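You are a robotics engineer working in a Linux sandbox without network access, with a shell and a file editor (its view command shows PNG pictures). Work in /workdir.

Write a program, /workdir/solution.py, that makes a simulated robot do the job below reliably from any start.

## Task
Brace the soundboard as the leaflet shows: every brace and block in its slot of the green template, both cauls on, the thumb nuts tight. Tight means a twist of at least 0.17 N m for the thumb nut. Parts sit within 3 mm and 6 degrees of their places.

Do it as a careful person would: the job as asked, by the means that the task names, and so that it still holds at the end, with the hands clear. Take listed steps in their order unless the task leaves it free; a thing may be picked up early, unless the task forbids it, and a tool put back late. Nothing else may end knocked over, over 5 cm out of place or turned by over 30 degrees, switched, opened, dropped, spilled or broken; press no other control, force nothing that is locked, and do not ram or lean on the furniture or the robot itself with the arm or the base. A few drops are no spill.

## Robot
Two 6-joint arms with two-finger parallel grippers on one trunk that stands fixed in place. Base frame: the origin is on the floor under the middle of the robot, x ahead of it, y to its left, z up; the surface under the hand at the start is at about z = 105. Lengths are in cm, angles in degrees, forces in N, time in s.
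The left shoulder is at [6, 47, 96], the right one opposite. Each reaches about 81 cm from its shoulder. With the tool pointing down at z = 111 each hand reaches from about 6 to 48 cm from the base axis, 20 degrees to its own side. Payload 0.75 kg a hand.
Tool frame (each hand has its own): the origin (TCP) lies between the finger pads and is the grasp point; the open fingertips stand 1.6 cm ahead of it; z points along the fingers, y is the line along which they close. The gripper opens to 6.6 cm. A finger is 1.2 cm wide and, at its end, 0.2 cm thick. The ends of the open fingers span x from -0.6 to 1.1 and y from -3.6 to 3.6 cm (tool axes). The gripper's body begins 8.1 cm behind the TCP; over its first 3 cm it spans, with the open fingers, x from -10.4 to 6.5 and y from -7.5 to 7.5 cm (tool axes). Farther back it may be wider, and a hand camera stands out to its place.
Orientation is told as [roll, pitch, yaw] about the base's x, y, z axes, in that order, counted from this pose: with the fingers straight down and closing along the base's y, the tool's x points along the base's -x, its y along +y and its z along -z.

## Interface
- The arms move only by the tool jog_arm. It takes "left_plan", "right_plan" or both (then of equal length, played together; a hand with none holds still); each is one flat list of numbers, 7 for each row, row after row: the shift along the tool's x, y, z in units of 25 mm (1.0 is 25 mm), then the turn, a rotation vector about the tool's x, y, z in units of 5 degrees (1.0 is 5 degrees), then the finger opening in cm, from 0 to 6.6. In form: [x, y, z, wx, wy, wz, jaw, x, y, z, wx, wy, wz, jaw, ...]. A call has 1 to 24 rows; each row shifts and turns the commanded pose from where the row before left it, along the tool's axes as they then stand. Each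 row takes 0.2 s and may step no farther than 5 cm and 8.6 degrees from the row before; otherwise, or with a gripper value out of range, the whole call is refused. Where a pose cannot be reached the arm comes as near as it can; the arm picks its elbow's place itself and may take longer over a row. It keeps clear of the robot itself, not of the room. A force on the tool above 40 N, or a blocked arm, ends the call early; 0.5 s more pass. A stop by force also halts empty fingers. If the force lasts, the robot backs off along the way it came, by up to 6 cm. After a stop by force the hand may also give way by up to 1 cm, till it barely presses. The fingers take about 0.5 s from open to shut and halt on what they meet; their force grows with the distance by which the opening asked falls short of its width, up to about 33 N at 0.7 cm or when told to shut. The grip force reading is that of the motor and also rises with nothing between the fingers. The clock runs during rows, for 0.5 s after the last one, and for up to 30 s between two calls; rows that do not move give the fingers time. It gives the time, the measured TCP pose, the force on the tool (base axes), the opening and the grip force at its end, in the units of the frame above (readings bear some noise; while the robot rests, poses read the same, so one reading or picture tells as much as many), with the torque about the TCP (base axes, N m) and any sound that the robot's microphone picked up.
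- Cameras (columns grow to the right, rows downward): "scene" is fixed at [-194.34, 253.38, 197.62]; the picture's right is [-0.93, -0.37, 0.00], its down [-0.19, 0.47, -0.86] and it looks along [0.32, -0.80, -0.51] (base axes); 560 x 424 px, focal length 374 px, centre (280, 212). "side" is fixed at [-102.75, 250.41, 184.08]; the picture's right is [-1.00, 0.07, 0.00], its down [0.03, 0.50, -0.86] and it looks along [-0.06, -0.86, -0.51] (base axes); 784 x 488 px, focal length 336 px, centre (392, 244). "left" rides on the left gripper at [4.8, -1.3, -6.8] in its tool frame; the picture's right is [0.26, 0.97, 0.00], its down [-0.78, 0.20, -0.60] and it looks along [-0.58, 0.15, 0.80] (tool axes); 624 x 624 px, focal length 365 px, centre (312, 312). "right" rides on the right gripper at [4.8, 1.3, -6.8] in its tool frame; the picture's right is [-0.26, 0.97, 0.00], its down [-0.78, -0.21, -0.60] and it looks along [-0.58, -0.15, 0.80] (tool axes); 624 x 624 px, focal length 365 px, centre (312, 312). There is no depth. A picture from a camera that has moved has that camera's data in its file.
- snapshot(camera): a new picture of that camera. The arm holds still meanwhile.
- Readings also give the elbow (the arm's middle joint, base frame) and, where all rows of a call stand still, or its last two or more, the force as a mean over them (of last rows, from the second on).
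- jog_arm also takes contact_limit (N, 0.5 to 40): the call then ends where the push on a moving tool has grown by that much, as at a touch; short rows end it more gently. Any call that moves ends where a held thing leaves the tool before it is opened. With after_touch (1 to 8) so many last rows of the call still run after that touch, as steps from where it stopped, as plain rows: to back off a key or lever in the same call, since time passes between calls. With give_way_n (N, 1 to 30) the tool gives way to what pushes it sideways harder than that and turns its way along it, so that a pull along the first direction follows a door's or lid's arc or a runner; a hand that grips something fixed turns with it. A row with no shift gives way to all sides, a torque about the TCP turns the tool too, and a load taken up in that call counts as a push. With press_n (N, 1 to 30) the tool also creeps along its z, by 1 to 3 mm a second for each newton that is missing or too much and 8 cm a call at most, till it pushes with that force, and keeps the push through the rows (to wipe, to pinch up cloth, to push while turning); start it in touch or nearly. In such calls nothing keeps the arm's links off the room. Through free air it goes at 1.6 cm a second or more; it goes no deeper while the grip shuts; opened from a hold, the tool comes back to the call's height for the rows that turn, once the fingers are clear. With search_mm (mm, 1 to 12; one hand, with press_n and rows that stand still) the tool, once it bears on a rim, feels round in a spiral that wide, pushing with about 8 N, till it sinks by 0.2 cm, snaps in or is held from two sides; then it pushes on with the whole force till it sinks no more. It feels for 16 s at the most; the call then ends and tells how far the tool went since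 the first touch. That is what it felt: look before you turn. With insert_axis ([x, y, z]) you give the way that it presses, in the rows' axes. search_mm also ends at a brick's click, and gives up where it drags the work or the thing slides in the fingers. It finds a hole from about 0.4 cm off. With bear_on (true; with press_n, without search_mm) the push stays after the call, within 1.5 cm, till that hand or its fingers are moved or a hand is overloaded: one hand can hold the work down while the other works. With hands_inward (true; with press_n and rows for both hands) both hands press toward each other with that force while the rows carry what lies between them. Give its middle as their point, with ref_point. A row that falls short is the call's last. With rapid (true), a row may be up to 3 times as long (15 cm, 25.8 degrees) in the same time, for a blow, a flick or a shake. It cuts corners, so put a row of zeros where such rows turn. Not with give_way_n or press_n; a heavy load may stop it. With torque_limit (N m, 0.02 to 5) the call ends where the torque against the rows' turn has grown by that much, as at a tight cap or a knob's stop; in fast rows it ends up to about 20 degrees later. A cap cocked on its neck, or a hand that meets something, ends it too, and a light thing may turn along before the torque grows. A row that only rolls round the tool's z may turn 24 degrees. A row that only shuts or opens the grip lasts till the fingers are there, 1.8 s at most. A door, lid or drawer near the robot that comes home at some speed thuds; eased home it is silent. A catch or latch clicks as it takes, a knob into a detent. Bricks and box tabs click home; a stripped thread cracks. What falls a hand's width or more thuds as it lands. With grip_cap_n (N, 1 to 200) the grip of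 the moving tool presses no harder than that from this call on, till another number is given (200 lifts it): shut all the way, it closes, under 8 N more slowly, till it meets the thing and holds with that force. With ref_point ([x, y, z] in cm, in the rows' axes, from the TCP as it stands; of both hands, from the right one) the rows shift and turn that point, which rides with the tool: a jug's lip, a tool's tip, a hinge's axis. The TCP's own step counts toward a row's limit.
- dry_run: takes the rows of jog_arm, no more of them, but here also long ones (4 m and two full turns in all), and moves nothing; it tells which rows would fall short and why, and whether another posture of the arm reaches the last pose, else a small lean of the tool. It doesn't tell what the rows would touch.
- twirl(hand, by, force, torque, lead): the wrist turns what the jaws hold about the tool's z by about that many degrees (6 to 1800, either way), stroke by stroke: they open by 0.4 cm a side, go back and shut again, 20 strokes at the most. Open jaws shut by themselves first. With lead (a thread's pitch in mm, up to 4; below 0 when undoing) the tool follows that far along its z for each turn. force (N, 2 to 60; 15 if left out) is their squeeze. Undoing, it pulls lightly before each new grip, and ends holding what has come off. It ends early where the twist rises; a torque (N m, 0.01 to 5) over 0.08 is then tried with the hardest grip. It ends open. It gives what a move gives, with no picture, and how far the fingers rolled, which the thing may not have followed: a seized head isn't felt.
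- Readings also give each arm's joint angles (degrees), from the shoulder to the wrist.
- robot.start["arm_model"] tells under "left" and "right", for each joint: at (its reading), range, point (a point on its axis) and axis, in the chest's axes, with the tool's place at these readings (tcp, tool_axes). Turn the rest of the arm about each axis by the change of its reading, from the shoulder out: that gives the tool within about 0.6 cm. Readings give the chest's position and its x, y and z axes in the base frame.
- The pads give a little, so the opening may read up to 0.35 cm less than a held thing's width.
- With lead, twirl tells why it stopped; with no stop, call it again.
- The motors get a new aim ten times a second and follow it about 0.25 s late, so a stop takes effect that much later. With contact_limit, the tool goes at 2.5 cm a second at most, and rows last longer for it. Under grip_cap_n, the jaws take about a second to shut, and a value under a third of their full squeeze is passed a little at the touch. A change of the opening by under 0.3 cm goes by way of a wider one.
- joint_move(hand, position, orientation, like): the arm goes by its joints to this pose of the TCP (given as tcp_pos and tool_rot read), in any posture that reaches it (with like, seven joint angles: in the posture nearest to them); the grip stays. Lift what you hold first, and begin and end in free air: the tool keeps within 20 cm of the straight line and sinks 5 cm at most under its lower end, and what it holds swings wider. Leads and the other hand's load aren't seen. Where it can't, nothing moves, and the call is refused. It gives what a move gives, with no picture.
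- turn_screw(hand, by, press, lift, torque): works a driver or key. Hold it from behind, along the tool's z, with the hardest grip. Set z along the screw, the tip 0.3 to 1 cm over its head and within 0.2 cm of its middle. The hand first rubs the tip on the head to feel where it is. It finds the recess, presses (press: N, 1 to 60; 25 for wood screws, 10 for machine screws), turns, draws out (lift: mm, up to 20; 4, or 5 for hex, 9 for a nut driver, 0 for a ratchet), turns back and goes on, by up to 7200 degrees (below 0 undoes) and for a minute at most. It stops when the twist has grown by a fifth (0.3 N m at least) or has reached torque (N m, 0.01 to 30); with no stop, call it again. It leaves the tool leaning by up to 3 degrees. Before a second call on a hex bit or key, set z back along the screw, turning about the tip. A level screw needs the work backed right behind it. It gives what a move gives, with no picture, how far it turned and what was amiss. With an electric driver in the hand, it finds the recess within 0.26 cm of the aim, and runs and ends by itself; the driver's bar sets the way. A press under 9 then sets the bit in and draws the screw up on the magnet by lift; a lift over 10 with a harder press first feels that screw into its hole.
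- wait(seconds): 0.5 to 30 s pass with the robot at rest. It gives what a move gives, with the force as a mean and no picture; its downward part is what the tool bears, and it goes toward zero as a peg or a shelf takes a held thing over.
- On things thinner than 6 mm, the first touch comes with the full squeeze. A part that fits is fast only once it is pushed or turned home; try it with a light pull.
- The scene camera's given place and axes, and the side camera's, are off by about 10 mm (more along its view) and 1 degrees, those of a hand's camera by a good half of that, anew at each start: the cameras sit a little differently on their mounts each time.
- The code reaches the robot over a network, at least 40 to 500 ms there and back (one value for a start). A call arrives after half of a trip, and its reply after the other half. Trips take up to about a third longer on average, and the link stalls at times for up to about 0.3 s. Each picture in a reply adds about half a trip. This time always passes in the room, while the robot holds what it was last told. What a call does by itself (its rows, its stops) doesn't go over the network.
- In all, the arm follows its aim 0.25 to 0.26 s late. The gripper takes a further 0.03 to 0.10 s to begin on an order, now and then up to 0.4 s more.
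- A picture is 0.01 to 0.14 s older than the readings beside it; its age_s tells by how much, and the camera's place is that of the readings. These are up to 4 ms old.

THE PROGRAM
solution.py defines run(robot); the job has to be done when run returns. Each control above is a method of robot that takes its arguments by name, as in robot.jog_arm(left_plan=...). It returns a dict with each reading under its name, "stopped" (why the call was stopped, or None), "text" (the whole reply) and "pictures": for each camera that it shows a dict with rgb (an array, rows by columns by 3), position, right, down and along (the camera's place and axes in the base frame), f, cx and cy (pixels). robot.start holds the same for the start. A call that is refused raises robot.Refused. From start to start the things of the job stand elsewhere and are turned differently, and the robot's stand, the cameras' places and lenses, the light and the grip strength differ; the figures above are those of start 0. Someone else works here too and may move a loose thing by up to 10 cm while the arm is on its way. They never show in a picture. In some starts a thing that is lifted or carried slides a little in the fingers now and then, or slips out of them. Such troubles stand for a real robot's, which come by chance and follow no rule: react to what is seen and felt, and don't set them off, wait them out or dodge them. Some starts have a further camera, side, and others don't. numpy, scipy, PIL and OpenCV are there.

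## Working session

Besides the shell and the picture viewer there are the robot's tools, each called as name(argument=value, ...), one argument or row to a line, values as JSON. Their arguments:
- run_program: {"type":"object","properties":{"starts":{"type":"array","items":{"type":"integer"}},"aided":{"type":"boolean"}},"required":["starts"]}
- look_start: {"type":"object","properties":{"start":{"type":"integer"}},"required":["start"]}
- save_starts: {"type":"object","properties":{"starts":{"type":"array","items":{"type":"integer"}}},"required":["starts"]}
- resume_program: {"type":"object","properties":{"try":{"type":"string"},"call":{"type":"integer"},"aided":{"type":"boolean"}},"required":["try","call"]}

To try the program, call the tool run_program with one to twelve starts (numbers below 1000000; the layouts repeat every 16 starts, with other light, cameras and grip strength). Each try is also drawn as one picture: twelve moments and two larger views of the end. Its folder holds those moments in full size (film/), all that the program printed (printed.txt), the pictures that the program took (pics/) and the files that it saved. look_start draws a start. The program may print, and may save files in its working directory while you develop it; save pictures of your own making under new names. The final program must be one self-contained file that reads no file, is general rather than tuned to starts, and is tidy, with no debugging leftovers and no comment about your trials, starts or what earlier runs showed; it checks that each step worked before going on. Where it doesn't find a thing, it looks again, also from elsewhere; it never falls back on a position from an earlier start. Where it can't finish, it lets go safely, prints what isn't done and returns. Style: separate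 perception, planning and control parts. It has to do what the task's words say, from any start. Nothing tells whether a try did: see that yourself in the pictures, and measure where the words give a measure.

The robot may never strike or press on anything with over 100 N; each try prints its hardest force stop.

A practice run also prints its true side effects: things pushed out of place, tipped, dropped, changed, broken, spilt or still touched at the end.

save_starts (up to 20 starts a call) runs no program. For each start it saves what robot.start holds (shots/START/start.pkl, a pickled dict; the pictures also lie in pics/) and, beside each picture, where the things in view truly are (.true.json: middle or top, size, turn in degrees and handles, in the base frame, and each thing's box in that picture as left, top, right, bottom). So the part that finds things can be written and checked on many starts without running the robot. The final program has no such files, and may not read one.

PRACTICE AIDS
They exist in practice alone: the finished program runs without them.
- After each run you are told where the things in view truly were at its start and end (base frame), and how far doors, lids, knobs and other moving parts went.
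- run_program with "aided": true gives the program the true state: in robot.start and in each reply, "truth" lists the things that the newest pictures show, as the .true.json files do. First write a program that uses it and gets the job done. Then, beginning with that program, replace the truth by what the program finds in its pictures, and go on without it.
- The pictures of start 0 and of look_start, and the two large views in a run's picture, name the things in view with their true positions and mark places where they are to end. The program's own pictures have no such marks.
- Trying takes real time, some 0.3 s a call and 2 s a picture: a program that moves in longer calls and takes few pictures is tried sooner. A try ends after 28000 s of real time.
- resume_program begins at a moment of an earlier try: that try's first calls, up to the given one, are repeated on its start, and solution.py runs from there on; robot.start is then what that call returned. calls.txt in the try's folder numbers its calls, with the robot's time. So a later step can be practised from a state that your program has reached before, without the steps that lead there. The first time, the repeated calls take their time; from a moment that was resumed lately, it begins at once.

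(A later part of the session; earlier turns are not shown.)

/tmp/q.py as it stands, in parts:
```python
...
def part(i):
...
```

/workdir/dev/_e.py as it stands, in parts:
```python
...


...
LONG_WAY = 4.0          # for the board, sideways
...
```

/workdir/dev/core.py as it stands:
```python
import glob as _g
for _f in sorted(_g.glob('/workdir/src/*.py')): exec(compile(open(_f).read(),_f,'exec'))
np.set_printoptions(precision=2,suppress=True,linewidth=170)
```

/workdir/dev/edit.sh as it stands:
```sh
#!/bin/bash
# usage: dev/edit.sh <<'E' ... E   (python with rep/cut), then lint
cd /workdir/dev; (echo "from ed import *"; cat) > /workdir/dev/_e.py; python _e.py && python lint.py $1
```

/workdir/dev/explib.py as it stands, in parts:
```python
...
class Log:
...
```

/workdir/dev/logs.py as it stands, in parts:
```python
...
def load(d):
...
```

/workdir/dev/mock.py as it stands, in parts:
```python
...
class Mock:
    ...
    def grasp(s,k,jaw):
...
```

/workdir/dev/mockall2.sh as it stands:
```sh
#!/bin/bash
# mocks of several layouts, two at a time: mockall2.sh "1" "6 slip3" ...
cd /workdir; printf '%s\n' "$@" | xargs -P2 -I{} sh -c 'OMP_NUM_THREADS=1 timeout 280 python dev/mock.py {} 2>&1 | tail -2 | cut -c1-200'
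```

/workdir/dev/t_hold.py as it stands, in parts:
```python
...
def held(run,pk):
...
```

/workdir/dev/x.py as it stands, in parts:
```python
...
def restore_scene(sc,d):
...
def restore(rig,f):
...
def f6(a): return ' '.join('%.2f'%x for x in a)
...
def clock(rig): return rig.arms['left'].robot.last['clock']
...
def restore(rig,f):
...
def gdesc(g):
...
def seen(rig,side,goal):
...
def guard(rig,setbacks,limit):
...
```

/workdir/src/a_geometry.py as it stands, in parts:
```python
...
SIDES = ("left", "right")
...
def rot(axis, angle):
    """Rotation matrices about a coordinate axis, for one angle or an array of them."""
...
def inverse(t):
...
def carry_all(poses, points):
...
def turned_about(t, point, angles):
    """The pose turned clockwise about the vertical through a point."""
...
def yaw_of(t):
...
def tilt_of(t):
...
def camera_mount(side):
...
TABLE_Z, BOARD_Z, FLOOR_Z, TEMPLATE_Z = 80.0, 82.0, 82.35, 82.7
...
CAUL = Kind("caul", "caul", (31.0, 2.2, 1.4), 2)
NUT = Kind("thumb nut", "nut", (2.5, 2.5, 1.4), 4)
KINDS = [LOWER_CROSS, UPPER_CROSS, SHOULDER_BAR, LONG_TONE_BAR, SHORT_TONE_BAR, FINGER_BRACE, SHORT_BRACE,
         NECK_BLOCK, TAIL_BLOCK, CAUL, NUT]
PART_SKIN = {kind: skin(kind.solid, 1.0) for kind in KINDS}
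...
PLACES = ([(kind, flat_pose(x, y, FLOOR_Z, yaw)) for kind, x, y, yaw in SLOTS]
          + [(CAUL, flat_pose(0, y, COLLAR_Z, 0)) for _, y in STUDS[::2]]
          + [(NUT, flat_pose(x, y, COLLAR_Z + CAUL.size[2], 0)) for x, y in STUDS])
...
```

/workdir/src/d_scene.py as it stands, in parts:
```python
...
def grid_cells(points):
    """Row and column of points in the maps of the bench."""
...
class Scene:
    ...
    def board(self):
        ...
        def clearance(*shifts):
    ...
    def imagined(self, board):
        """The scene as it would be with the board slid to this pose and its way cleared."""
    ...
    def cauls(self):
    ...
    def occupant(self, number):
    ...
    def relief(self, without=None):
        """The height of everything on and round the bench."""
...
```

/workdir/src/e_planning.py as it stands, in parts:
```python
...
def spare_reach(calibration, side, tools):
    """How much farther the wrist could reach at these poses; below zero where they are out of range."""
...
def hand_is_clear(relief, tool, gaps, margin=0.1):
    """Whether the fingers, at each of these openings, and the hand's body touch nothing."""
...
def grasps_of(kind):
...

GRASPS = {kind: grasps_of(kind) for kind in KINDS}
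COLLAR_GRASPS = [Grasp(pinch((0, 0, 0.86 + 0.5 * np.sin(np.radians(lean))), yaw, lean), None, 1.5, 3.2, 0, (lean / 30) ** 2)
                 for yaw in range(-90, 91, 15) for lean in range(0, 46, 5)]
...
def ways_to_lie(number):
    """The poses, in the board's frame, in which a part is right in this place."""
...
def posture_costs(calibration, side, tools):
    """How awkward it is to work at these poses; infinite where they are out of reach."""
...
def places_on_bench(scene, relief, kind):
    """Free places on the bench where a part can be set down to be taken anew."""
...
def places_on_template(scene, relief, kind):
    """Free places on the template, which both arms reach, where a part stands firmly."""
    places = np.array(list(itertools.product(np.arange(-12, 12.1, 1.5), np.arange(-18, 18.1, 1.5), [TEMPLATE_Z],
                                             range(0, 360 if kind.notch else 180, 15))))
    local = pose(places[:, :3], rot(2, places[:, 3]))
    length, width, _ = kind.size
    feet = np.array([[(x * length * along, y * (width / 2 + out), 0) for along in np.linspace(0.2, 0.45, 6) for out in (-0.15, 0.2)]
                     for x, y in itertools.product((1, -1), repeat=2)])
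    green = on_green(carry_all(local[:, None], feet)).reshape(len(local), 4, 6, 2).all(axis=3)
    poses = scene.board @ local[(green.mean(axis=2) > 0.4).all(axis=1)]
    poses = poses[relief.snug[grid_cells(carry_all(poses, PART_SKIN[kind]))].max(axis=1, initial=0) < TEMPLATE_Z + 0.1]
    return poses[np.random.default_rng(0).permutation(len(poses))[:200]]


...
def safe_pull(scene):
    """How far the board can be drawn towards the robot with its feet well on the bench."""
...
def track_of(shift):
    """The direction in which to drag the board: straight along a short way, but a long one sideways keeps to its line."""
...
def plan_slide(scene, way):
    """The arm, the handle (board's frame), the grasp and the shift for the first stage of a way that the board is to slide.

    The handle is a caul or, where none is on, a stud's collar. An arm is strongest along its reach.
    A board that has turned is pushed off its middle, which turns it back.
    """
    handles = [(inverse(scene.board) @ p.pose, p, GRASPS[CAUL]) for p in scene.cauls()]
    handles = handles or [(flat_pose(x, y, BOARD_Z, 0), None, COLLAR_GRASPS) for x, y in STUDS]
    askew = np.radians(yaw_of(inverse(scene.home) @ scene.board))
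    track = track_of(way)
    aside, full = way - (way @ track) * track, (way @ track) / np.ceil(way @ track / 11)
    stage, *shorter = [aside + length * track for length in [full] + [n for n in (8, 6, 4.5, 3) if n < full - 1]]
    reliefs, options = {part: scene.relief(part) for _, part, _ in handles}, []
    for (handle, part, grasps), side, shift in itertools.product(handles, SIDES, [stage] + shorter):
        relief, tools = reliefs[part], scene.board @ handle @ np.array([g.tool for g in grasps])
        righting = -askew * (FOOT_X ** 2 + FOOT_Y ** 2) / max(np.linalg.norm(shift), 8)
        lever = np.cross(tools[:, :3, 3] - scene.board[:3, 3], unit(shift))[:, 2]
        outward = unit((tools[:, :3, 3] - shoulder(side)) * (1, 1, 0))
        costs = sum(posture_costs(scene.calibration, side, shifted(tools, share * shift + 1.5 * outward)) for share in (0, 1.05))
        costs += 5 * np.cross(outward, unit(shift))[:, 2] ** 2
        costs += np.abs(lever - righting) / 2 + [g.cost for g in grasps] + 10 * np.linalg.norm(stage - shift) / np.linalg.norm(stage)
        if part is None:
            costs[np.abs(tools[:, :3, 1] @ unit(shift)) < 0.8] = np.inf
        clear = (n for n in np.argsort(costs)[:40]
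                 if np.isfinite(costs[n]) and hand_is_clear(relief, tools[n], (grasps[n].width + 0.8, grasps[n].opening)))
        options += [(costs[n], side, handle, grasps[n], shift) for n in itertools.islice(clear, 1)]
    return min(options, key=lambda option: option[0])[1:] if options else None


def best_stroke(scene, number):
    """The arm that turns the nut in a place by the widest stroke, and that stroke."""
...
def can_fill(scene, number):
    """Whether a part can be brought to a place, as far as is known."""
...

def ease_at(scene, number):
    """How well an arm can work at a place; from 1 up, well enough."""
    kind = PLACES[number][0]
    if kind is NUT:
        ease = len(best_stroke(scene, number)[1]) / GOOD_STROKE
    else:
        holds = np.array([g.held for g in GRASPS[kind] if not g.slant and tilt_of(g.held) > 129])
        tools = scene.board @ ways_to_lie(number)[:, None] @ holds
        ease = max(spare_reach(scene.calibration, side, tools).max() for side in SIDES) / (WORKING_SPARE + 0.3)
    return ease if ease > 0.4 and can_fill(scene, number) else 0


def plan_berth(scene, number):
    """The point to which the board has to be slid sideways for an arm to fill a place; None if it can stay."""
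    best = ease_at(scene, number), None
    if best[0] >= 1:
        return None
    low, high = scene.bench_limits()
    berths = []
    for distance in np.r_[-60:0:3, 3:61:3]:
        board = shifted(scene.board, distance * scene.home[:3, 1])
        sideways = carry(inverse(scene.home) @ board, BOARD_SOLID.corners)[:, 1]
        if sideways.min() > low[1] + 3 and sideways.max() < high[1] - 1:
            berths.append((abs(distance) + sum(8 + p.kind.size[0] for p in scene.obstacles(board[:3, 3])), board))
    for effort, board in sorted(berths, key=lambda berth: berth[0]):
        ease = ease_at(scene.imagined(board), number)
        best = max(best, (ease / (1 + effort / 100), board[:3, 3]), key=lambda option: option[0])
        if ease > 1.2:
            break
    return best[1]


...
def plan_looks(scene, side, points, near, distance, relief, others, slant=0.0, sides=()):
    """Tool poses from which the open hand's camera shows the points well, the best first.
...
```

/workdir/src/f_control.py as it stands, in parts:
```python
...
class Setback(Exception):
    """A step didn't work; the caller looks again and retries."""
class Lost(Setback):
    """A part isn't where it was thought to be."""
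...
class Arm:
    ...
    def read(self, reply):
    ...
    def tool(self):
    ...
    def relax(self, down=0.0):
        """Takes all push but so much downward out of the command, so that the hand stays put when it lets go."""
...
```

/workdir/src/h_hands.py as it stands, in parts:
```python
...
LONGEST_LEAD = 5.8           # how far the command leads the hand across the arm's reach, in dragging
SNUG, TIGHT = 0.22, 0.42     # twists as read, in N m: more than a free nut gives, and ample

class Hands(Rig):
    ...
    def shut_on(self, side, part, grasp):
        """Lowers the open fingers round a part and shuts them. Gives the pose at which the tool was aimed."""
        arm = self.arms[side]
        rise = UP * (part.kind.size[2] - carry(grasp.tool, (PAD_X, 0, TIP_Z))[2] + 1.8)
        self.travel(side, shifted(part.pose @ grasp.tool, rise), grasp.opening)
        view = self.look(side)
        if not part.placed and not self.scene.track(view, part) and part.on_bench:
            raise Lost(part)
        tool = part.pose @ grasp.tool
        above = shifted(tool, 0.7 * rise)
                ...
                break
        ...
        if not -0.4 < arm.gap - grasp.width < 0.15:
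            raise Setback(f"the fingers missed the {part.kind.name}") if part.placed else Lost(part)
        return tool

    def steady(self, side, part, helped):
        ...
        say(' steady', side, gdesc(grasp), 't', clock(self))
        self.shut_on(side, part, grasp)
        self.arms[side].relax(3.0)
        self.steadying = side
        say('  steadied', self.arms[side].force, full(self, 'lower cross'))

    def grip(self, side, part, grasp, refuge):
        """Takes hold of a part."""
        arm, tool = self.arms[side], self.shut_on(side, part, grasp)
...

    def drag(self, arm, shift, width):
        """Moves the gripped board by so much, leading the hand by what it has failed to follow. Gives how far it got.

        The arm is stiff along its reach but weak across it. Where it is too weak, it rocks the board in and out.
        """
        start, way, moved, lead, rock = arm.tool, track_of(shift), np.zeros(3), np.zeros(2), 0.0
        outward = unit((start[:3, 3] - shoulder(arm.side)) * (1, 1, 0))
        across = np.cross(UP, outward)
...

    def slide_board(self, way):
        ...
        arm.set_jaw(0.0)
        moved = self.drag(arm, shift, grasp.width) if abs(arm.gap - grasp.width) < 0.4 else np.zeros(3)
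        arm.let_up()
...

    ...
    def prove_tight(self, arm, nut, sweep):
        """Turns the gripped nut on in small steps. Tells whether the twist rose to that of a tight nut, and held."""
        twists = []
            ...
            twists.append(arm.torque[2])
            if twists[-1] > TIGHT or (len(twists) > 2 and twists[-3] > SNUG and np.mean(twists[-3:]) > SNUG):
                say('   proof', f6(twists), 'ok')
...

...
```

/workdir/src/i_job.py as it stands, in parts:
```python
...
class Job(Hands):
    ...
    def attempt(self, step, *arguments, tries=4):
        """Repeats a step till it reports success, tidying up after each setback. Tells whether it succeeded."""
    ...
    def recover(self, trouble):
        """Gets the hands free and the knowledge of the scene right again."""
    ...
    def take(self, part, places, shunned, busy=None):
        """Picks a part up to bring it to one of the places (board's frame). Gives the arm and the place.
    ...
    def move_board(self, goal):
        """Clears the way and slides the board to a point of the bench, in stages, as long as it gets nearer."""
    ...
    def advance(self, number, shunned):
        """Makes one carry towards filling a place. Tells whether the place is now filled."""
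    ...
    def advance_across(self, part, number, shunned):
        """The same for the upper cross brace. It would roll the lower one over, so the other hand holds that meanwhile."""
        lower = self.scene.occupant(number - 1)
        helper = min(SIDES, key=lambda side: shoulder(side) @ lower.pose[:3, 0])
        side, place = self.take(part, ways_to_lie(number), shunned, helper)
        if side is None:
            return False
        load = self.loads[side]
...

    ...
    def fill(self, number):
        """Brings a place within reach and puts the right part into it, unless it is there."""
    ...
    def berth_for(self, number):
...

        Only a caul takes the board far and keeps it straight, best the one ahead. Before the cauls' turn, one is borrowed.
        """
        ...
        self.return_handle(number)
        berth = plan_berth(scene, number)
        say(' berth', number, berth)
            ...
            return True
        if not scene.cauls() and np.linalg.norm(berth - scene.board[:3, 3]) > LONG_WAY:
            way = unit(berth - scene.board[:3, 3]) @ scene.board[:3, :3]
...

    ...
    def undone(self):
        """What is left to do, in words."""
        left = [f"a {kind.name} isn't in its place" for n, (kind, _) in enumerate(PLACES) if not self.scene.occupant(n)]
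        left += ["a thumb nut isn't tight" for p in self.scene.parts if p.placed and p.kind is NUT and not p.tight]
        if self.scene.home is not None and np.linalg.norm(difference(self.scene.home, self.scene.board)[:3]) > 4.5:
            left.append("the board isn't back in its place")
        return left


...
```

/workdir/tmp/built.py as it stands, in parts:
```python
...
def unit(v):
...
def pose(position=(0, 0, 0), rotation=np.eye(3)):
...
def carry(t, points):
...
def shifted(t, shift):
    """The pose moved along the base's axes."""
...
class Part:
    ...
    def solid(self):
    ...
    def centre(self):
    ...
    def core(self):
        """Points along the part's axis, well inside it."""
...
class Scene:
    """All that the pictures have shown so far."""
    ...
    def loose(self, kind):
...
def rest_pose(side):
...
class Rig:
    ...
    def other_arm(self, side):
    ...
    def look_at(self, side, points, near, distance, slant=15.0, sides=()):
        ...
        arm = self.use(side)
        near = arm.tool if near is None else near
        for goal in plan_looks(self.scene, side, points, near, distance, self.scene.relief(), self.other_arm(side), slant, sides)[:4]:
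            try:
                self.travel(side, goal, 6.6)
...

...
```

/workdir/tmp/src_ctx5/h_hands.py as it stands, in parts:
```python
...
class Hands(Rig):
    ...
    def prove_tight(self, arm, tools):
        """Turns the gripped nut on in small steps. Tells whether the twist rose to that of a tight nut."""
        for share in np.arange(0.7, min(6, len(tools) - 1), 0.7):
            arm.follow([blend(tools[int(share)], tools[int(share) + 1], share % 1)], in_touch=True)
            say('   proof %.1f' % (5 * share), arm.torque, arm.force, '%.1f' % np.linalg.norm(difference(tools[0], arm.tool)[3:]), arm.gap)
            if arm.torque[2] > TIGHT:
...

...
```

```bash
cd /workdir; cp -r src tmp/src_ctx12; dev/edit.sh <<'E'
rep('e','''GRASPS = {kind: grasps_of(kind) for kind in KINDS}
''','''def camera_is_free(kind, grasp):
    """Whether a part, held by this grasp, keeps far enough from the hand's camera to be seen."""
    return kind.solid.clearance((grasp.held @ camera_mount("left"))[None, :3, 3])[0] > 1.9


GRASPS = {kind: [grasp for grasp in grasps_of(kind) if camera_is_free(kind, grasp)] for kind in KINDS}
HANDLE_GRASPS = grasps_of(CAUL)
''')
rep('e','p, GRASPS[CAUL]) for p in scene.cauls()]','p, HANDLE_GRASPS) for p in scene.cauls()]')
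rep('e','''    poses = poses[relief.snug[grid_cells(carry_all(poses, PART_SKIN[kind]))].max(axis=1, initial=0) < TEMPLATE_Z + 0.1]
''','''    swung = np.vstack([PART_SKIN[kind] @ rot(2, angle) for angle in (-6, 0, 6)])
    poses = poses[relief.snug[grid_cells(carry_all(poses, swung[swung[:, 2] < 0.1]))].max(axis=1, initial=0) < TEMPLATE_Z + 0.1]
''')
rep('e','''"""Free places on the template, which both arms reach, where a part stands firmly."""''','''"""Free places on the template, which both arms reach, where a part stands firmly and has room to swing a little."""''')
cut('e','def ease_at(','def plan_berth','''def reach_at(scene, number):
    """How well an arm can work at a place; from 1 up, well enough."""
    kind = PLACES[number][0]
    if kind is NUT:
        return len(best_stroke(scene, number)[1]) / GOOD_STROKE
    holds = np.array([g.held for g in GRASPS[kind] if not g.slant and tilt_of(g.held) > 129])
    tools = scene.board @ ways_to_lie(number)[:, None] @ holds
    return max(spare_reach(scene.calibration, side, tools).max() for side in SIDES) / (WORKING_SPARE + 0.3)


def ease_at(scene, number, *later):
    """The same for the worst of several places; nothing where no part can be brought to the first."""
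    ease = min(reach_at(scene, n) for n in (number, *later))
    return ease if ease > 0.4 and can_fill(scene, number) else 0


''')
rep('e','''def plan_berth(scene, number):
    """The point to which the board has to be slid sideways for an arm to fill a place; None if it can stay."""''','''def plan_berth(scene, number, later):
    """The point to which the board has to be slid sideways for an arm to fill a place; None if it can stay.

    The point is chosen to serve the later places too.
    """''')
rep('e','ease = ease_at(scene.imagined(board), number)','ease = ease_at(scene.imagined(board), number, *later)')
rep('i','berth = plan_berth(scene, number)','berth = plan_berth(scene, number, [n for n in SLOT_PLACES if n > number])')
rep('i','if not scene.cauls() and np.linalg.norm(berth - scene.board[:3, 3]) > LONG_WAY:','if not scene.cauls():')
rep('i','Only a caul takes the board far and keeps it straight, best the one ahead.','Only a caul takes the board sideways and keeps it straight, best the one ahead.')
rep('i','''        lower = self.scene.occupant(number - 1)
        helper =''','''        lower = self.scene.occupant(number - 1)
        if lower is None:
            self.advance(number - 1, [])
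            return False
        helper =''')
rep('h','''        self.shut_on(side, part, grasp)
        self.arms[side].relax(3.0)
''','''        try:
            self.shut_on(side, part, grasp)
        except Lost:
            part.slot = None
            raise Setback(f"the {part.kind.name} doesn't stand upright in its slot") from None
        self.arms[side].relax(3.0)
''')
rep('h','''raise Setback(f"the fingers missed the {part.kind.name}") if part.placed else Lost(part)''','''raise Setback("the fingers missed the caul") if part.placed and part.kind is CAUL else Lost(part)''')
rep('g','''        near = arm.tool if near is None else near
        for goal in plan_looks(self.scene, side, points, near, distance, self.scene.relief(), self.other_arm(side), slant, sides)[:4]:
''','''        goals = (goal for start in (arm.tool if near is None else near, rest_pose(side))
                 for goal in plan_looks(self.scene, side, points, start, distance, self.scene.relief(), self.other_arm(side), slant, sides)[:4])
        for goal in goals:
''')
rep('h','''SNUG, TIGHT = 0.22, 0.42     # twists as read, in N m: more than a free nut gives, and ample''','''SNUG, FIRM, TIGHT = 0.22, 0.32, 0.42     # twists as read, in N m: more than a free nut gives, enough, and ample''')
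rep('h','''        """Turns the gripped nut on in small steps. Tells whether the twist rose to that of a tight nut, and held."""''','''        """Turns the gripped nut on in small steps. Tells whether the twist rose to that of a tight nut.

        The reading includes the joints' friction. The nearer it is to that, the more steps it has to last.
        """''')
rep('h','''            if twists[-1] > TIGHT or (len(twists) > 2 and twists[-3] > SNUG and np.mean(twists[-3:]) > SNUG):''','''            if any(sum(twist > level for twist in twists) >= steps for level, steps in ((TIGHT, 1), (FIRM, 2), (SNUG, 7))):''')
rep('h','''    def drag(self, arm, shift, width):''','''    def drag(self, arm, shift, twist, width):''')
rep('h','''        The arm is stiff along its reach but weak across it. Where it is too weak, it rocks the board in and out.
''','''        The arm is stiff along its reach but weak across it. Where it is too weak, it rocks the board in and out.
        The wrist is twisted clockwise by so much meanwhile.
''')
rep('h','''        start, way, moved, lead, rock = arm.tool, track_of(shift), np.zeros(3), np.zeros(2), 0.0
''','''        start = turned_about(arm.tool, arm.tool[:3, 3], twist)
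        way, moved, lead, rock = track_of(shift), np.zeros(3), np.zeros(2), 0.0
''')
rep('h','''        moved = self.drag(arm, shift, grasp.width) if''','''        twist = np.clip(yaw_of(inverse(self.scene.home) @ self.scene.board), -4, 4) * (grasp in HANDLE_GRASPS)
        moved = self.drag(arm, shift, twist, grasp.width) if''')
rep('i','''f"a {kind.name} isn't in its place"''','''f"{kind.name} not in place"''')
rep('i','''["a thumb nut isn't tight" for''','''["thumb nut not tight" for''')
rep('i','''"the board isn't back in its place"''','''"board not back in place"''')
E
grep -n "def skin" -A12 src/a_geometry.py | cut -c1-160; grep -n "def rot" -A8 src/a_geometry.py | cut -c1-160;  grep -n "def track" -A22 src/d_scene.py | cut -c1-170 | head -30; grep -n "on_bench" -B1 -A3 src/d_scene.py | sed -n 1,12p
```

```text
ok
152:def skin(solid, spacing):
153-    """Points spread over a convex body's surface."""
154-    points = [solid.corners]
155-    for a, b, c in solid.corners[ConvexHull(solid.corners).simplices]:
156-        n = int(np.ceil(max(np.linalg.norm(a - b), np.linalg.norm(a - c), np.linalg.norm(b - c)) / spacing * 2))
157-        points.append([(i * a + j * b + (n - i - j) * c) / n for i in range(n + 1) for j in range(n + 1 - i)])
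158-    points = np.vstack(points)
159-    return points[np.unique(np.round(points / spacing), axis=0, return_index=True)[1]]
160-
161-
162-# --- The arms ---------------------------------------------------------------------------
163-
164-CHEST = np.array([0.0, 0.0, 96.0])
35:def rot(axis, angle):
36-    """Rotation matrices about a coordinate axis, for one angle or an array of them."""
37-    a = np.radians(angle)
38-    i, j = (axis + 1) % 3, (axis + 2) % 3
39-    m = np.zeros(np.shape(a) + (3, 3))
40-    m[..., axis, axis] = 1
41-    m[..., i, i] = m[..., j, j] = np.cos(a)
42-    m[..., j, i] = np.sin(a)
43-    m[..., i, j] = -np.sin(a)
127:    def track(self, view, part):
128-        """Refines the pose of a part that is known to a few millimetres. Tells whether the picture shows it there."""
129-        kind, others = part.kind, self.solids(part)
130-        span = min(6.0, np.degrees(0.8 / kind.size[0]))
131-        freedoms = FLAT[:2] if kind is NUT else FLAT
132-        found = search_part(kind, part.pose, view, freedoms, (0.4, 0.4, span)[:len(freedoms)], others)
133-        fit = fit_part(kind, found, [view], others, freedoms, (0.15, 0.3, 0, 0, 0, span))
134-        say('  track', fit and (f6(difference(part.pose, fit.pose)[[0, 1, 5]]), f6(fit.errors[[0, 1, 5]]), '%.2f' % fit.agreement))
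135-        if not fit or fit.agreement < (0.3 if kind is NUT else 0.45):
136-            return False
137-        part.pose = nudged(part.pose, believed_step(kind, part.pose, fit, view))
138-        return not (part.on_bench and kind.slim and wrong_length(self.colouring(view), part) > 1.1)
139-
140:    def track_nut(self, view, nut):
141-        """Refines the place of a nut on its stud; along the line of sight it is kept near its height."""
142-        found = search_part(NUT, nut.pose, view, (0, 1, 2), (0.5, 0.5, 0.4))
143-        fit = fit_part(NUT, found, [view], (), (0, 1, 2), (0.3,) * 6)
144-        say('  tracknut', fit and (f6(fit.pose[:3, 3] - nut.pose[:3, 3]), '%.2f' % fit.agreement))
145-        if not fit or fit.agreement < 0.45:
146-            return False
147-        step, sight = fit.pose[:3, 3] - nut.pose[:3, 3], unit(fit.pose[:3, 3] - view.camera[:3, 3])
148-        weighted = sight * (1, 1, 4)
149-        nut.pose = shifted(nut.pose, step - sight * (weighted @ step) / (weighted @ sight))
150-        return True
151-
152-    def misfit_in_place(self, views, part):
153-        """How far from home the pictures show a placed part's worst end; infinite where they don't show it well."""
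154-        kind, length, sunk = part.kind, part.kind.size[0], part.slot < len(SLOTS)
155-        others = self.solids(part) + self.studs() * (kind is not NUT)
156-        swing, play = np.degrees(1 / length), 0.04 if kind.family != "caul" else 0.08
118-        self.mark_bare(view, colouring.bare)
119:        for part in [p for p in self.parts if p.on_bench]:
120-            area = view.silhouette(part.solid) & ~colouring.hidden
121-            if view.sees(part.solid.corners).mean() > 0.4 and area.sum() > 60 and colouring.bare[area].mean() > 0.8:
122-                self.parts.remove(part)
--
137-        part.pose = nudged(part.pose, believed_step(kind, part.pose, fit, view))
138:        return not (part.on_bench and kind.slim and wrong_length(self.colouring(view), part) > 1.1)
139-
140-    def track_nut(self, view, nut):
141-        """Refines the place of a nut on its stud; along the line of sight it is kept near its height."""
--
```

```bash
cd /workdir; dev/edit.sh <<'E'
rep('e','swung[swung[:, 2] < 0.1]','swung')
E
sed -n 112,117p runs/040_start124/calls.txt; (time dev/mockall2.sh 1 12) 2>&1 | tail -8 | head -4; grep -E "slide|berth [0-9]+ \[|SETBACK|carry (caul|upper|shoulder)" tmp/mock1/notes.txt | cut -c1-110; grep -E "SETBACK|carry (caul|upper|shoulder)" tmp/mock12/notes.txt | cut -c1-110
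```

```text
ok
112 178.5 s jog_arm
113 179.3 s jog_arm
114 180.2 s jog_arm
115 181.2 s jog_arm
116 182.1 s jog_arm
117 183.1 s jog_arm
end 1603.7 19 4
mock 12 72s real clock 1604 unplaced [] nuts [2200, 2199, 2205, 2205] board [-2.2  0.3] []
end 1435.0 9 0
mock 1 89s real clock 1435 unplaced ['short brace', 'neck block', 'tail block', 'caul', 'caul', 'thumb nut', 'thumb nut', 'thumb nut', 'short brace', 'thumb nut'] nuts [0, 0, 0, 0] board [-4.5 32.6] [
 slide -5.60 0.00 0.00 left -13.80 -2.00 82.00 (u0 l20) yaw -0.0 t 81.7
 slide -0.07 -1.35 0.00 right -13.80 -14.20 82.00 (u0 l15) yaw -0.0 t 121.1
 carry upper cross brace 73.66 35.65 80.80 l(u0 l35)>r(u6 l40) t 189.8
 carry upper cross brace 49.85 -0.61 83.50 r(u6 l40) t 217.1
 carry shoulder bar 56.57 45.09 80.80 l(u2 l10)>r(u-2 l30) t 351.1
 carry shoulder bar 48.39 3.78 83.50 r(u-2 l30) t 376.0
 berth 9 [59.04 38.    0.  ]
 carry caul 63.95 -24.66 80.70 r(u-2 l30) t 595.5
 slide 1.86 4.50 0.00 right 0.00 -14.20 83.92 (u-6 l40) yaw 0.0 t 632.0
 slide 2.11 7.89 0.00 left 0.00 -14.20 83.92 (u-6 l40) yaw 0.0 t 662.9
 slide 1.10 9.92 0.00 left 0.00 -14.20 83.92 (u-2 l45) yaw 0.0 t 727.2
 slide 0.95 7.82 0.00 left -0.00 -14.20 83.92 (u-1 l35) yaw 0.0 t 795.6
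 slide 0.92 6.56 0.00 left -0.00 -14.20 83.92 (u-2 l30) yaw 0.0 t 856.6
 slide 0.83 5.58 0.00 left 0.00 -14.20 83.92 (u-2 l25) yaw 0.0 t 912.8
 slide 0.79 9.54 0.00 left 0.00 -14.20 83.92 (u-2 l25) yaw 0.0 t 965.8
 slide -1.73 3.98 0.00 left -0.00 -14.20 83.92 (u2 l25) yaw 0.0 t 1032.8
 slide 1.24 0.65 0.00 left -0.00 -14.20 83.92 (u-2 l15) yaw 0.0 t 1059.8
 carry caul 59.28 22.91 84.62 l(u-4 l35) t 1087.9
 berth 9 [59.4  40.25  0.  ]
 carry caul 64.60 7.25 80.70 l(u-3 l35) t 1107.2
 slide 0.00 3.00 0.00 left 0.00 -2.00 83.92 (u0 l10) yaw 0.0 t 1139.1
 carry caul 60.38 37.99 84.62 l(u-2 l30) t 1167.4
 berth 9 [ 60.51 -19.93   0.  ]
 carry caul 64.65 12.99 80.70 l(u-2 l30) t 1187.5
SETBACK ValueError('attempt to get argmin of an empty sequence') 1218.8 Traceback (most recent call last):
SETBACK ValueError('attempt to get argmin of an empty sequence') 1221.1 Traceback (most recent call last):
 carry caul 60.39 25.71 84.62 l(u-2 l30) t 1226.1
SETBACK Setback("the short brace can't be brought to its place") 1243.0 
SETBACK Setback("the short brace can't be brought to its place") 1249.4 
SETBACK Setback("the short brace can't be brought to its place") 1250.9 
SETBACK Setback("the short brace can't be brought to its place") 1252.4 
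SETBACK Setback("the short brace can't be brought to its place") 1253.9 
SETBACK Setback("the short brace can't be brought to its place") 1255.4 
 berth 9 [ 60.51 -19.92   0.  ]
 carry caul 64.65 13.01 80.70 l(u-2 l30) t 1259.4
SETBACK ValueError('attempt to get argmin of an empty sequence') 1290.7 Traceback (most recent call last):
SETBACK ValueError('attempt to get argmin of an empty sequence') 1293.0 Traceback (most recent call last):
 carry caul 60.39 25.71 84.62 l(u-2 l30) t 1298.0
 berth 9 [ 60.51 -19.94   0.  ]
 carry caul 64.63 13.02 80.70 l(u-2 l30) t 1317.5
SETBACK ValueError('attempt to get argmin of an empty sequence') 1348.8 Traceback (most recent call last):
SETBACK ValueError('attempt to get argmin of an empty sequence') 1351.1 Traceback (most recent call last):
 carry caul 60.39 25.71 84.62 l(u-2 l30) t 1356.1
 berth 9 [ 60.51 -19.94   0.  ]
 carry caul 64.64 13.02 80.70 l(u-2 l30) t 1375.6
SETBACK ValueError('attempt to get argmin of an empty sequence') 1410.8 Traceback (most recent call last):
SETBACK ValueError('attempt to get argmin of an empty sequence') 1413.5 Traceback (most recent call last):
 carry caul 60.39 25.72 84.62 l(u-2 l30) t 1418.3
SETBACK Setback("the short brace can't be brought to its place") 1435.0 
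 carry upper cross brace 52.49 30.39 80.80 l(u0 l5)>r(u4 l5) t 155.3
 carry upper cross brace 31.12 3.29 83.50 r(u4 l5) t 179.8
 carry shoulder bar 46.90 34.82 80.80 l(u0 l0)>r(u-2 l20) t 312.9
 carry shoulder bar 32.67 12.15 83.50 r(u-2 l20) t 336.6
 carry caul 50.20 -29.06 80.70 r(u0 l10) t 758.6
 carry caul 47.05 -33.88 80.70 r(u-4 l10) t 798.1
```

```bash
cd /workdir/dev; grep -n "DUMP" ../tmp/mock1/notes.txt | sed -n 11,16p; cat > t_n.py <<'E'
from rv import *
import time
d='/workdir/tmp/mock1'
D=pickle.load(open(d+'/s3.pkl','rb')); sc=Scene(); restore_scene(sc,D); c=sc.calibration
print('board',f6(sc.board[:3,3]),[(p.kind.name[:6],p.centre[:2].round().tolist(),round(yaw_of(p.pose))) for p in sc.parts if not p.placed])
print('reach',[round(reach_at(sc,n),2) for n in range(9,19)])
for p in sc.loose(SHORT_BRACE):
    rel=sc.relief(p); B=places_on_bench(sc,rel,p.kind); T=places_on_template(sc,rel,p.kind); print(f6(p.centre),len(B),len(T))
    H=np.array([g.held for g in GRASPS[p.kind] if not g.slant]); A=np.array([g.tool for g in GRASPS[p.kind]])
    print(' take',[np.isfinite(posture_costs(c,s,p.pose@A)).sum() for s in SIDES])
    for R in (B,T):
        ok=[np.isfinite(posture_costs(c,s,R[:,None]@H)).any(axis=1) for s in SIDES]; print(' both',sorted(set(map(tuple,R[ok[0]&ok[1]][:,:2,3].round().tolist()))))
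    for n in (9,10):
        G=sc.board@ways_to_lie(n); costs=posture_costs(c,'left',G[:,None]@H); GG=[g for g in GRASPS[p.kind] if not g.slant]
        print(' put',n,[(gdesc(GG[j]),hand_is_clear(rel,G[i]@GG[j].held,(GG[j].width+.4,GG[j].opening))) for i,j in zip(*np.nonzero(np.isfinite(costs)))][:40:2])
E
python t_n.py | cut -c1-600
```

```text
347:DUMP p8 call 344 clock 589.2
750:DUMP s1 call 757 clock 1218.8
779:DUMP s2 call 759 clock 1221.1
797:DUMP s3 call 775 clock 1243.0
801:DUMP s4 call 780 clock 1249.4
805:DUMP s5 call 782 clock 1250.9
board 60.52 40.06 0.00 [('caul', [66.0, -19.0], 180), ('short ', [50.0, -47.0], 118), ('thumb ', [57.0, -30.0], -180), ('short ', [63.0, -30.0], 164), ('thumb ', [61.0, -37.0], 129), ('tail b', [53.0, -35.0], 6), ('neck b', [62.0, -43.0], 20), ('thumb ', [76.0, -42.0], -160), ('thumb ', [79.0, -32.0], -171), ('caul', [65.0, 13.0], 1)]
reach [np.float64(0.73), np.float64(7.87), np.float64(11.08), np.float64(15.46), np.float64(19.38), np.float64(15.74), 5.18, 1.55, 5.18, 1.0]
50.46 -46.87 80.65 235 200
 take [np.int64(0), np.int64(107)]
 both [(47.0, -17.0), (47.0, -11.0), (47.0, -5.0), (47.0, 1.0), (47.0, 7.0), (47.0, 13.0), (53.0, -11.0), (53.0, -5.0), (53.0, 1.0), (53.0, 7.0)]
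 both []
 put 9 []
 put 10 [('(u0 l25)', np.True_), ('(u0 l15)', np.True_), ('(u0 l5)', np.True_), ('(u0 l5)', np.True_), ('(u0 l15)', np.True_), ('(u0 l25)', np.True_), ('(u0 l35)', np.True_), ('(u0 l25)', np.True_), ('(u0 l15)', np.True_), ('(u0 l5)', np.True_), ('(u0 l5)', np.True_), ('(u0 l15)', np.True_), ('(u0 l25)', np.True_), ('(u0 l35)', False), ('(u0 l45)', False), ('(u0 l55)', False), ('(u0 l20)', np.True_), ('(u0 l10)', np.True_), ('(u0 l0)', np.True_), ('(u0 l10)', np.True_)]
62.85 -29.54 80.65 233 200
 take [np.int64(0), np.int64(52)]
 both [(47.0, -17.0), (47.0, -11.0), (47.0, -5.0), (47.0, 1.0), (47.0, 7.0), (47.0, 13.0), (53.0, -11.0), (53.0, -5.0), (53.0, 1.0), (53.0, 7.0)]
 both []
 put 9 []
 put 10 [('(u0 l25)', np.True_), ('(u0 l15)', np.True_), ('(u0 l5)', np.True_), ('(u0 l5)', np.True_), ('(u0 l15)', np.True_), ('(u0 l25)', np.True_), ('(u0 l35)', np.True_), ('(u0 l25)', np.True_), ('(u0 l15)', np.True_), ('(u0 l5)', np.True_), ('(u0 l5)', np.True_), ('(u0 l15)', np.True_), ('(u0 l25)', np.True_), ('(u0 l35)', False), ('(u0 l45)', False), ('(u0 l55)', False), ('(u0 l20)', np.True_), ('(u0 l10)', np.True_), ('(u0 l0)', np.True_), ('(u0 l10)', np.True_)]
```

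```bash
cd /workdir; dev/edit.sh <<'E'
rep('e','''    berths = []
    for distance in np.r_[-60:0:3, 3:61:3]:
        board = shifted(scene.board, distance * scene.home[:3, 1])
''','''    berths, pull = [], safe_pull(scene) + 0.4 + carry(inverse(scene.home), scene.board[:3, 3])[0]
    for distance in range(-60, 61, 3):
        board = shifted(scene.board, scene.home[:3, :3] @ (-pull, distance, 0))
''')
rep('e','"""The point to which the board has to be slid sideways for an arm to fill a place; None if it can stay.','"""The point, along the bench\'s front, to which the board has to be slid for an arm to fill a place; None if it can stay.')
rep('i','def move_board(self, goal):','def move_board(self, goal, within=1.3):')
rep('i','''            if lack < 1.3 or (len(lacks) > 2 and lack > lacks[-3] - 0.5):
                return lack < 1.3
''','''            if lack < within or (len(lacks) > 2 and lack > lacks[-3] - 0.5):
                return lack < within + 0.4
''')
rep('i','''        if not scene.cauls():
            way = unit(berth - scene.board[:3, 3]) @ scene.board[:3, :3]
            seat = max(CAUL_PLACES, key=lambda n: min(ease_at(scene, n), 1) + PLACES[n][1][:3, 3] @ way / 100)
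''','''        way = (berth - scene.board[:3, 3]) @ scene.home[:3, :3]
        if abs(way[1]) > 1 and not scene.cauls():
            seat = max(CAUL_PLACES, key=lambda n: min(ease_at(scene, n), 1) + PLACES[n][1][:3, 3] @ unit(way) / 100)
''')
rep('i','self.attempt(self.move_board, berth, tries=2)','self.attempt(self.move_board, berth, 0.9, tries=2)')
rep('i','''        side, place = self.take(part, inverse(self.scene.board) @ rests, shunned)
''','''        if not len(rests):
            raise Setback(f"no room to set the {part.kind.name} aside")
        side, place = self.take(part, inverse(self.scene.board) @ rests, shunned)
''')
E
cat > dev/sol_res.py <<'E'
import sys; sys.path.insert(0,'/workdir/dev')
exec(open('/workdir/dev/core.py').read()); exec(open('/workdir/dev/x.py').read())
def run(robot):
    r=Log(robot); r.truth=[]; rig=Job(r); restore(rig,'/workdir/runs/040_start124/s1.pkl'); guard(rig,3,400)
    rig.scene.occupant(0).slot=None
    try:
        rig.recover(Setback('x')); print(rig.fill(1))
    except Abort as e: print('FATAL',e)
    print([p.kind.name for p in rig.scene.parts if p.placed],clock(rig))
E
cp dev/sol_mix.py tmp/solmix.py; (SOL=/workdir/tmp/solmix.py nohup dev/mockall2.sh 1 > tmp/m1.txt 2>&1 &) ; cp dev/sol_res.py solution.py; python dev/lint.py
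```

```text
ok
ok
```

resume_program(
  try="runs/040_start124",
  call=115,
)

```text
start 124: the program ran to its end; ended at 403 s after 130 calls; force stops 0; side effects: none; picture: runs/041_start124/film.png
truly, at the start (base frame, cm): lower cross brace middle [53.4, 25.0, 80.8], turned 4.0 degrees; upper cross brace middle [52.5, 30.4, 80.8], turned -3.0 degrees; long tone bar middle [48.9, 49.6, 80.6], turned -108.0 degrees; shoulder bar middle [46.9, 34.8, 80.8], turned -179.0 degrees; short brace middle [57.7, -57.5, 80.6], turned -53.0 degrees; finger brace middle [71.7, 30.7, 80.6], turned -15.0 degrees; short brace middle [37.4, -49.3, 80.6], turned -72.0 degrees; neck block middle [34.3, -57.1, 83.0], turned -129.0 degrees; tail block middle [73.3, -39.5, 83.2], turned -26.0 degrees; walnut caul middle [50.3, -29.2, 80.7], turned 0.0 degrees; walnut caul middle [47.1, -34.0, 80.7], turned 3.0 degrees; thumb nut middle [46.7, -39.6, 80.7], turned -90.0 degrees; thumb nut middle [56.4, -45.1, 80.7], turned -49.0 degrees; thumb nut middle [73.0, -29.1, 80.7], turned -58.0 degrees; thumb nut middle [30.8, -44.4, 80.7], turned -24.0 degrees; bracing board middle [50.0, -3.0, 83.3], turned -90.0 degrees
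truly, at the end (base frame, cm): lower cross brace middle [42.4, -2.3, 83.1], turned -47.0 degrees; upper cross brace middle [44.4, -20.4, 83.5], turned 178.0 degrees; long tone bar middle [48.9, 49.6, 80.6], turned -108.0 degrees; shoulder bar middle [46.9, 34.8, 80.8], turned -179.0 degrees; short brace middle [57.2, 40.4, 80.6], turned -136.0 degrees; short brace middle [57.7, -57.5, 80.6], turned -53.0 degrees; finger brace middle [71.7, 30.7, 80.6], turned -15.0 degrees; short brace middle [37.4, -49.3, 80.6], turned -72.0 degrees; neck block middle [34.3, -57.1, 83.0], turned -129.0 degrees; tail block middle [73.3, -39.5, 83.2], turned -26.0 degrees; walnut caul middle [50.3, -29.2, 80.7], turned 0.0 degrees; walnut caul middle [47.1, -34.0, 80.7], turned 3.0 degrees; thumb nut middle [46.7, -39.6, 80.7], turned -90.0 degrees; thumb nut middle [56.4, -45.1, 80.7], turned -49.0 degrees; thumb nut middle [73.0, -29.1, 80.7], turned -58.0 degrees; thumb nut middle [30.8, -44.4, 80.7], turned -24.0 degrees
Setback: the lower cross brace isn't where it was
FATAL clock
[] 403.2
```

```bash
cd /workdir; cat tmp/m1.txt; grep -E "berth [0-9]+ \[|SETBACK" tmp/mock1/notes.txt | cut -c1-110 | head; d=$(ls -dt runs/*/ | head -1); echo $d; grep -v -E "pic|board" $d/notes.txt | cut -c1-130 | head -60
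```

```text
end 2754.7 19 4
mock 1 98s real clock 2755 unplaced [] nuts [2199, 2205, 2200, 2202] board [-2.8 -1. ] []
 berth 9 [58.98 38.    0.  ]
SETBACK Lost("the caul isn't where it was") 1500.2 
 berth 18 [58.98 43.16  0.  ]
runs/041_start124/
DUMP s1 call 115 clock 181.2
  hold [-0.07 0.00 0.07 -0.00 0.24 0.01 | 0.92] [-0.02 0.00 0.08 -0.02 0.28 0.01 | 0.94]
   work7 -0.04 -0.03 0.02 -0.29 0.02 -0.06 [ 2.3  2.2 10.3] None
   relaxed -0.01 0.00 -0.01
   opened -0.09 0.05 -0.03
 berth 1 None
  track ('-0.03 0.15 0.00', '0.04 0.01 0.09', '0.49')
  votes 1.96
 carry lower cross brace 42.88 -1.56 83.15 l(u-2 l15) t 203.8
  track ('0.44 -0.03 0.11', '0.11 0.01 0.05', '0.56')
  gap 1.5 after -0.01 -0.31 -0.19
SETBACK Lost("the lower cross brace isn't where it was") 211.5 
DUMP s2 call 137 clock 211.5
  strayfit None
  stray lower cross brace 0.55
  stray lower cross brace 0.00
  strayfit ('42.54 -2.25 82.70', '133 0 0.33')
  stray lower cross brace 0.54
  stray lower cross brace 0.00
  strayfit ('42.45 -2.03 82.47', '133 26 0.57')
  stray lower cross brace 0.59
  stray lower cross brace 0.02
  strayfit ('42.34 -2.10 82.58', '133 29 0.57')
closer ['lower cross brace'] 53.73 30.96 80.00 18.00 5.00
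closer ['lower cross brace'] 78.88 -38.46 80.00 10.13 7.11
closer ['lower cross brace'] 64.98 8.41 80.00 17.61 5.51
closer ['lower cross brace'] 78.97 -38.41 80.00 9.89 6.37
closer ['lower cross brace'] 81.80 -61.84 80.00 6.23 5.00
closer ['lower cross brace'] 63.40 -8.30 80.00 5.38 5.00
closer ['lower cross brace'] 82.50 21.10 80.00 5.00 5.00
  strayfit None
  stray lower cross brace 0.24
  stray lower cross brace 0.00
  strayfit None
  stray lower cross brace 0.29
  stray lower cross brace 0.00
  strayfit None
  strayfit None
  stray lower cross brace 0.10
  strayfit None
  stray lower cross brace 0.05
  strayfit None
closer ['lower cross brace'] 78.97 -38.41 80.00 9.89 6.37
closer ['lower cross brace'] 63.40 -8.30 80.00 5.38 5.00
closer ['lower cross brace'] 64.29 -1.68 80.70 5.00 5.00
closer ['lower cross brace'] 64.29 -1.68 80.70 5.00 5.00
closer ['lower cross brace'] 82.26 28.22 80.00 13.98 5.00
closer ['lower cross brace'] 79.12 -38.34 80.00 9.77 6.30
closer ['lower cross brace'] 63.33 -17.31 80.00 10.16 5.00
closer ['lower cross brace'] 82.50 -61.99 80.00 5.36 5.00
```

```bash
cd /workdir; cp dev/sol_mix.py solution.py; python dev/lint.py
```

```text
ok
```

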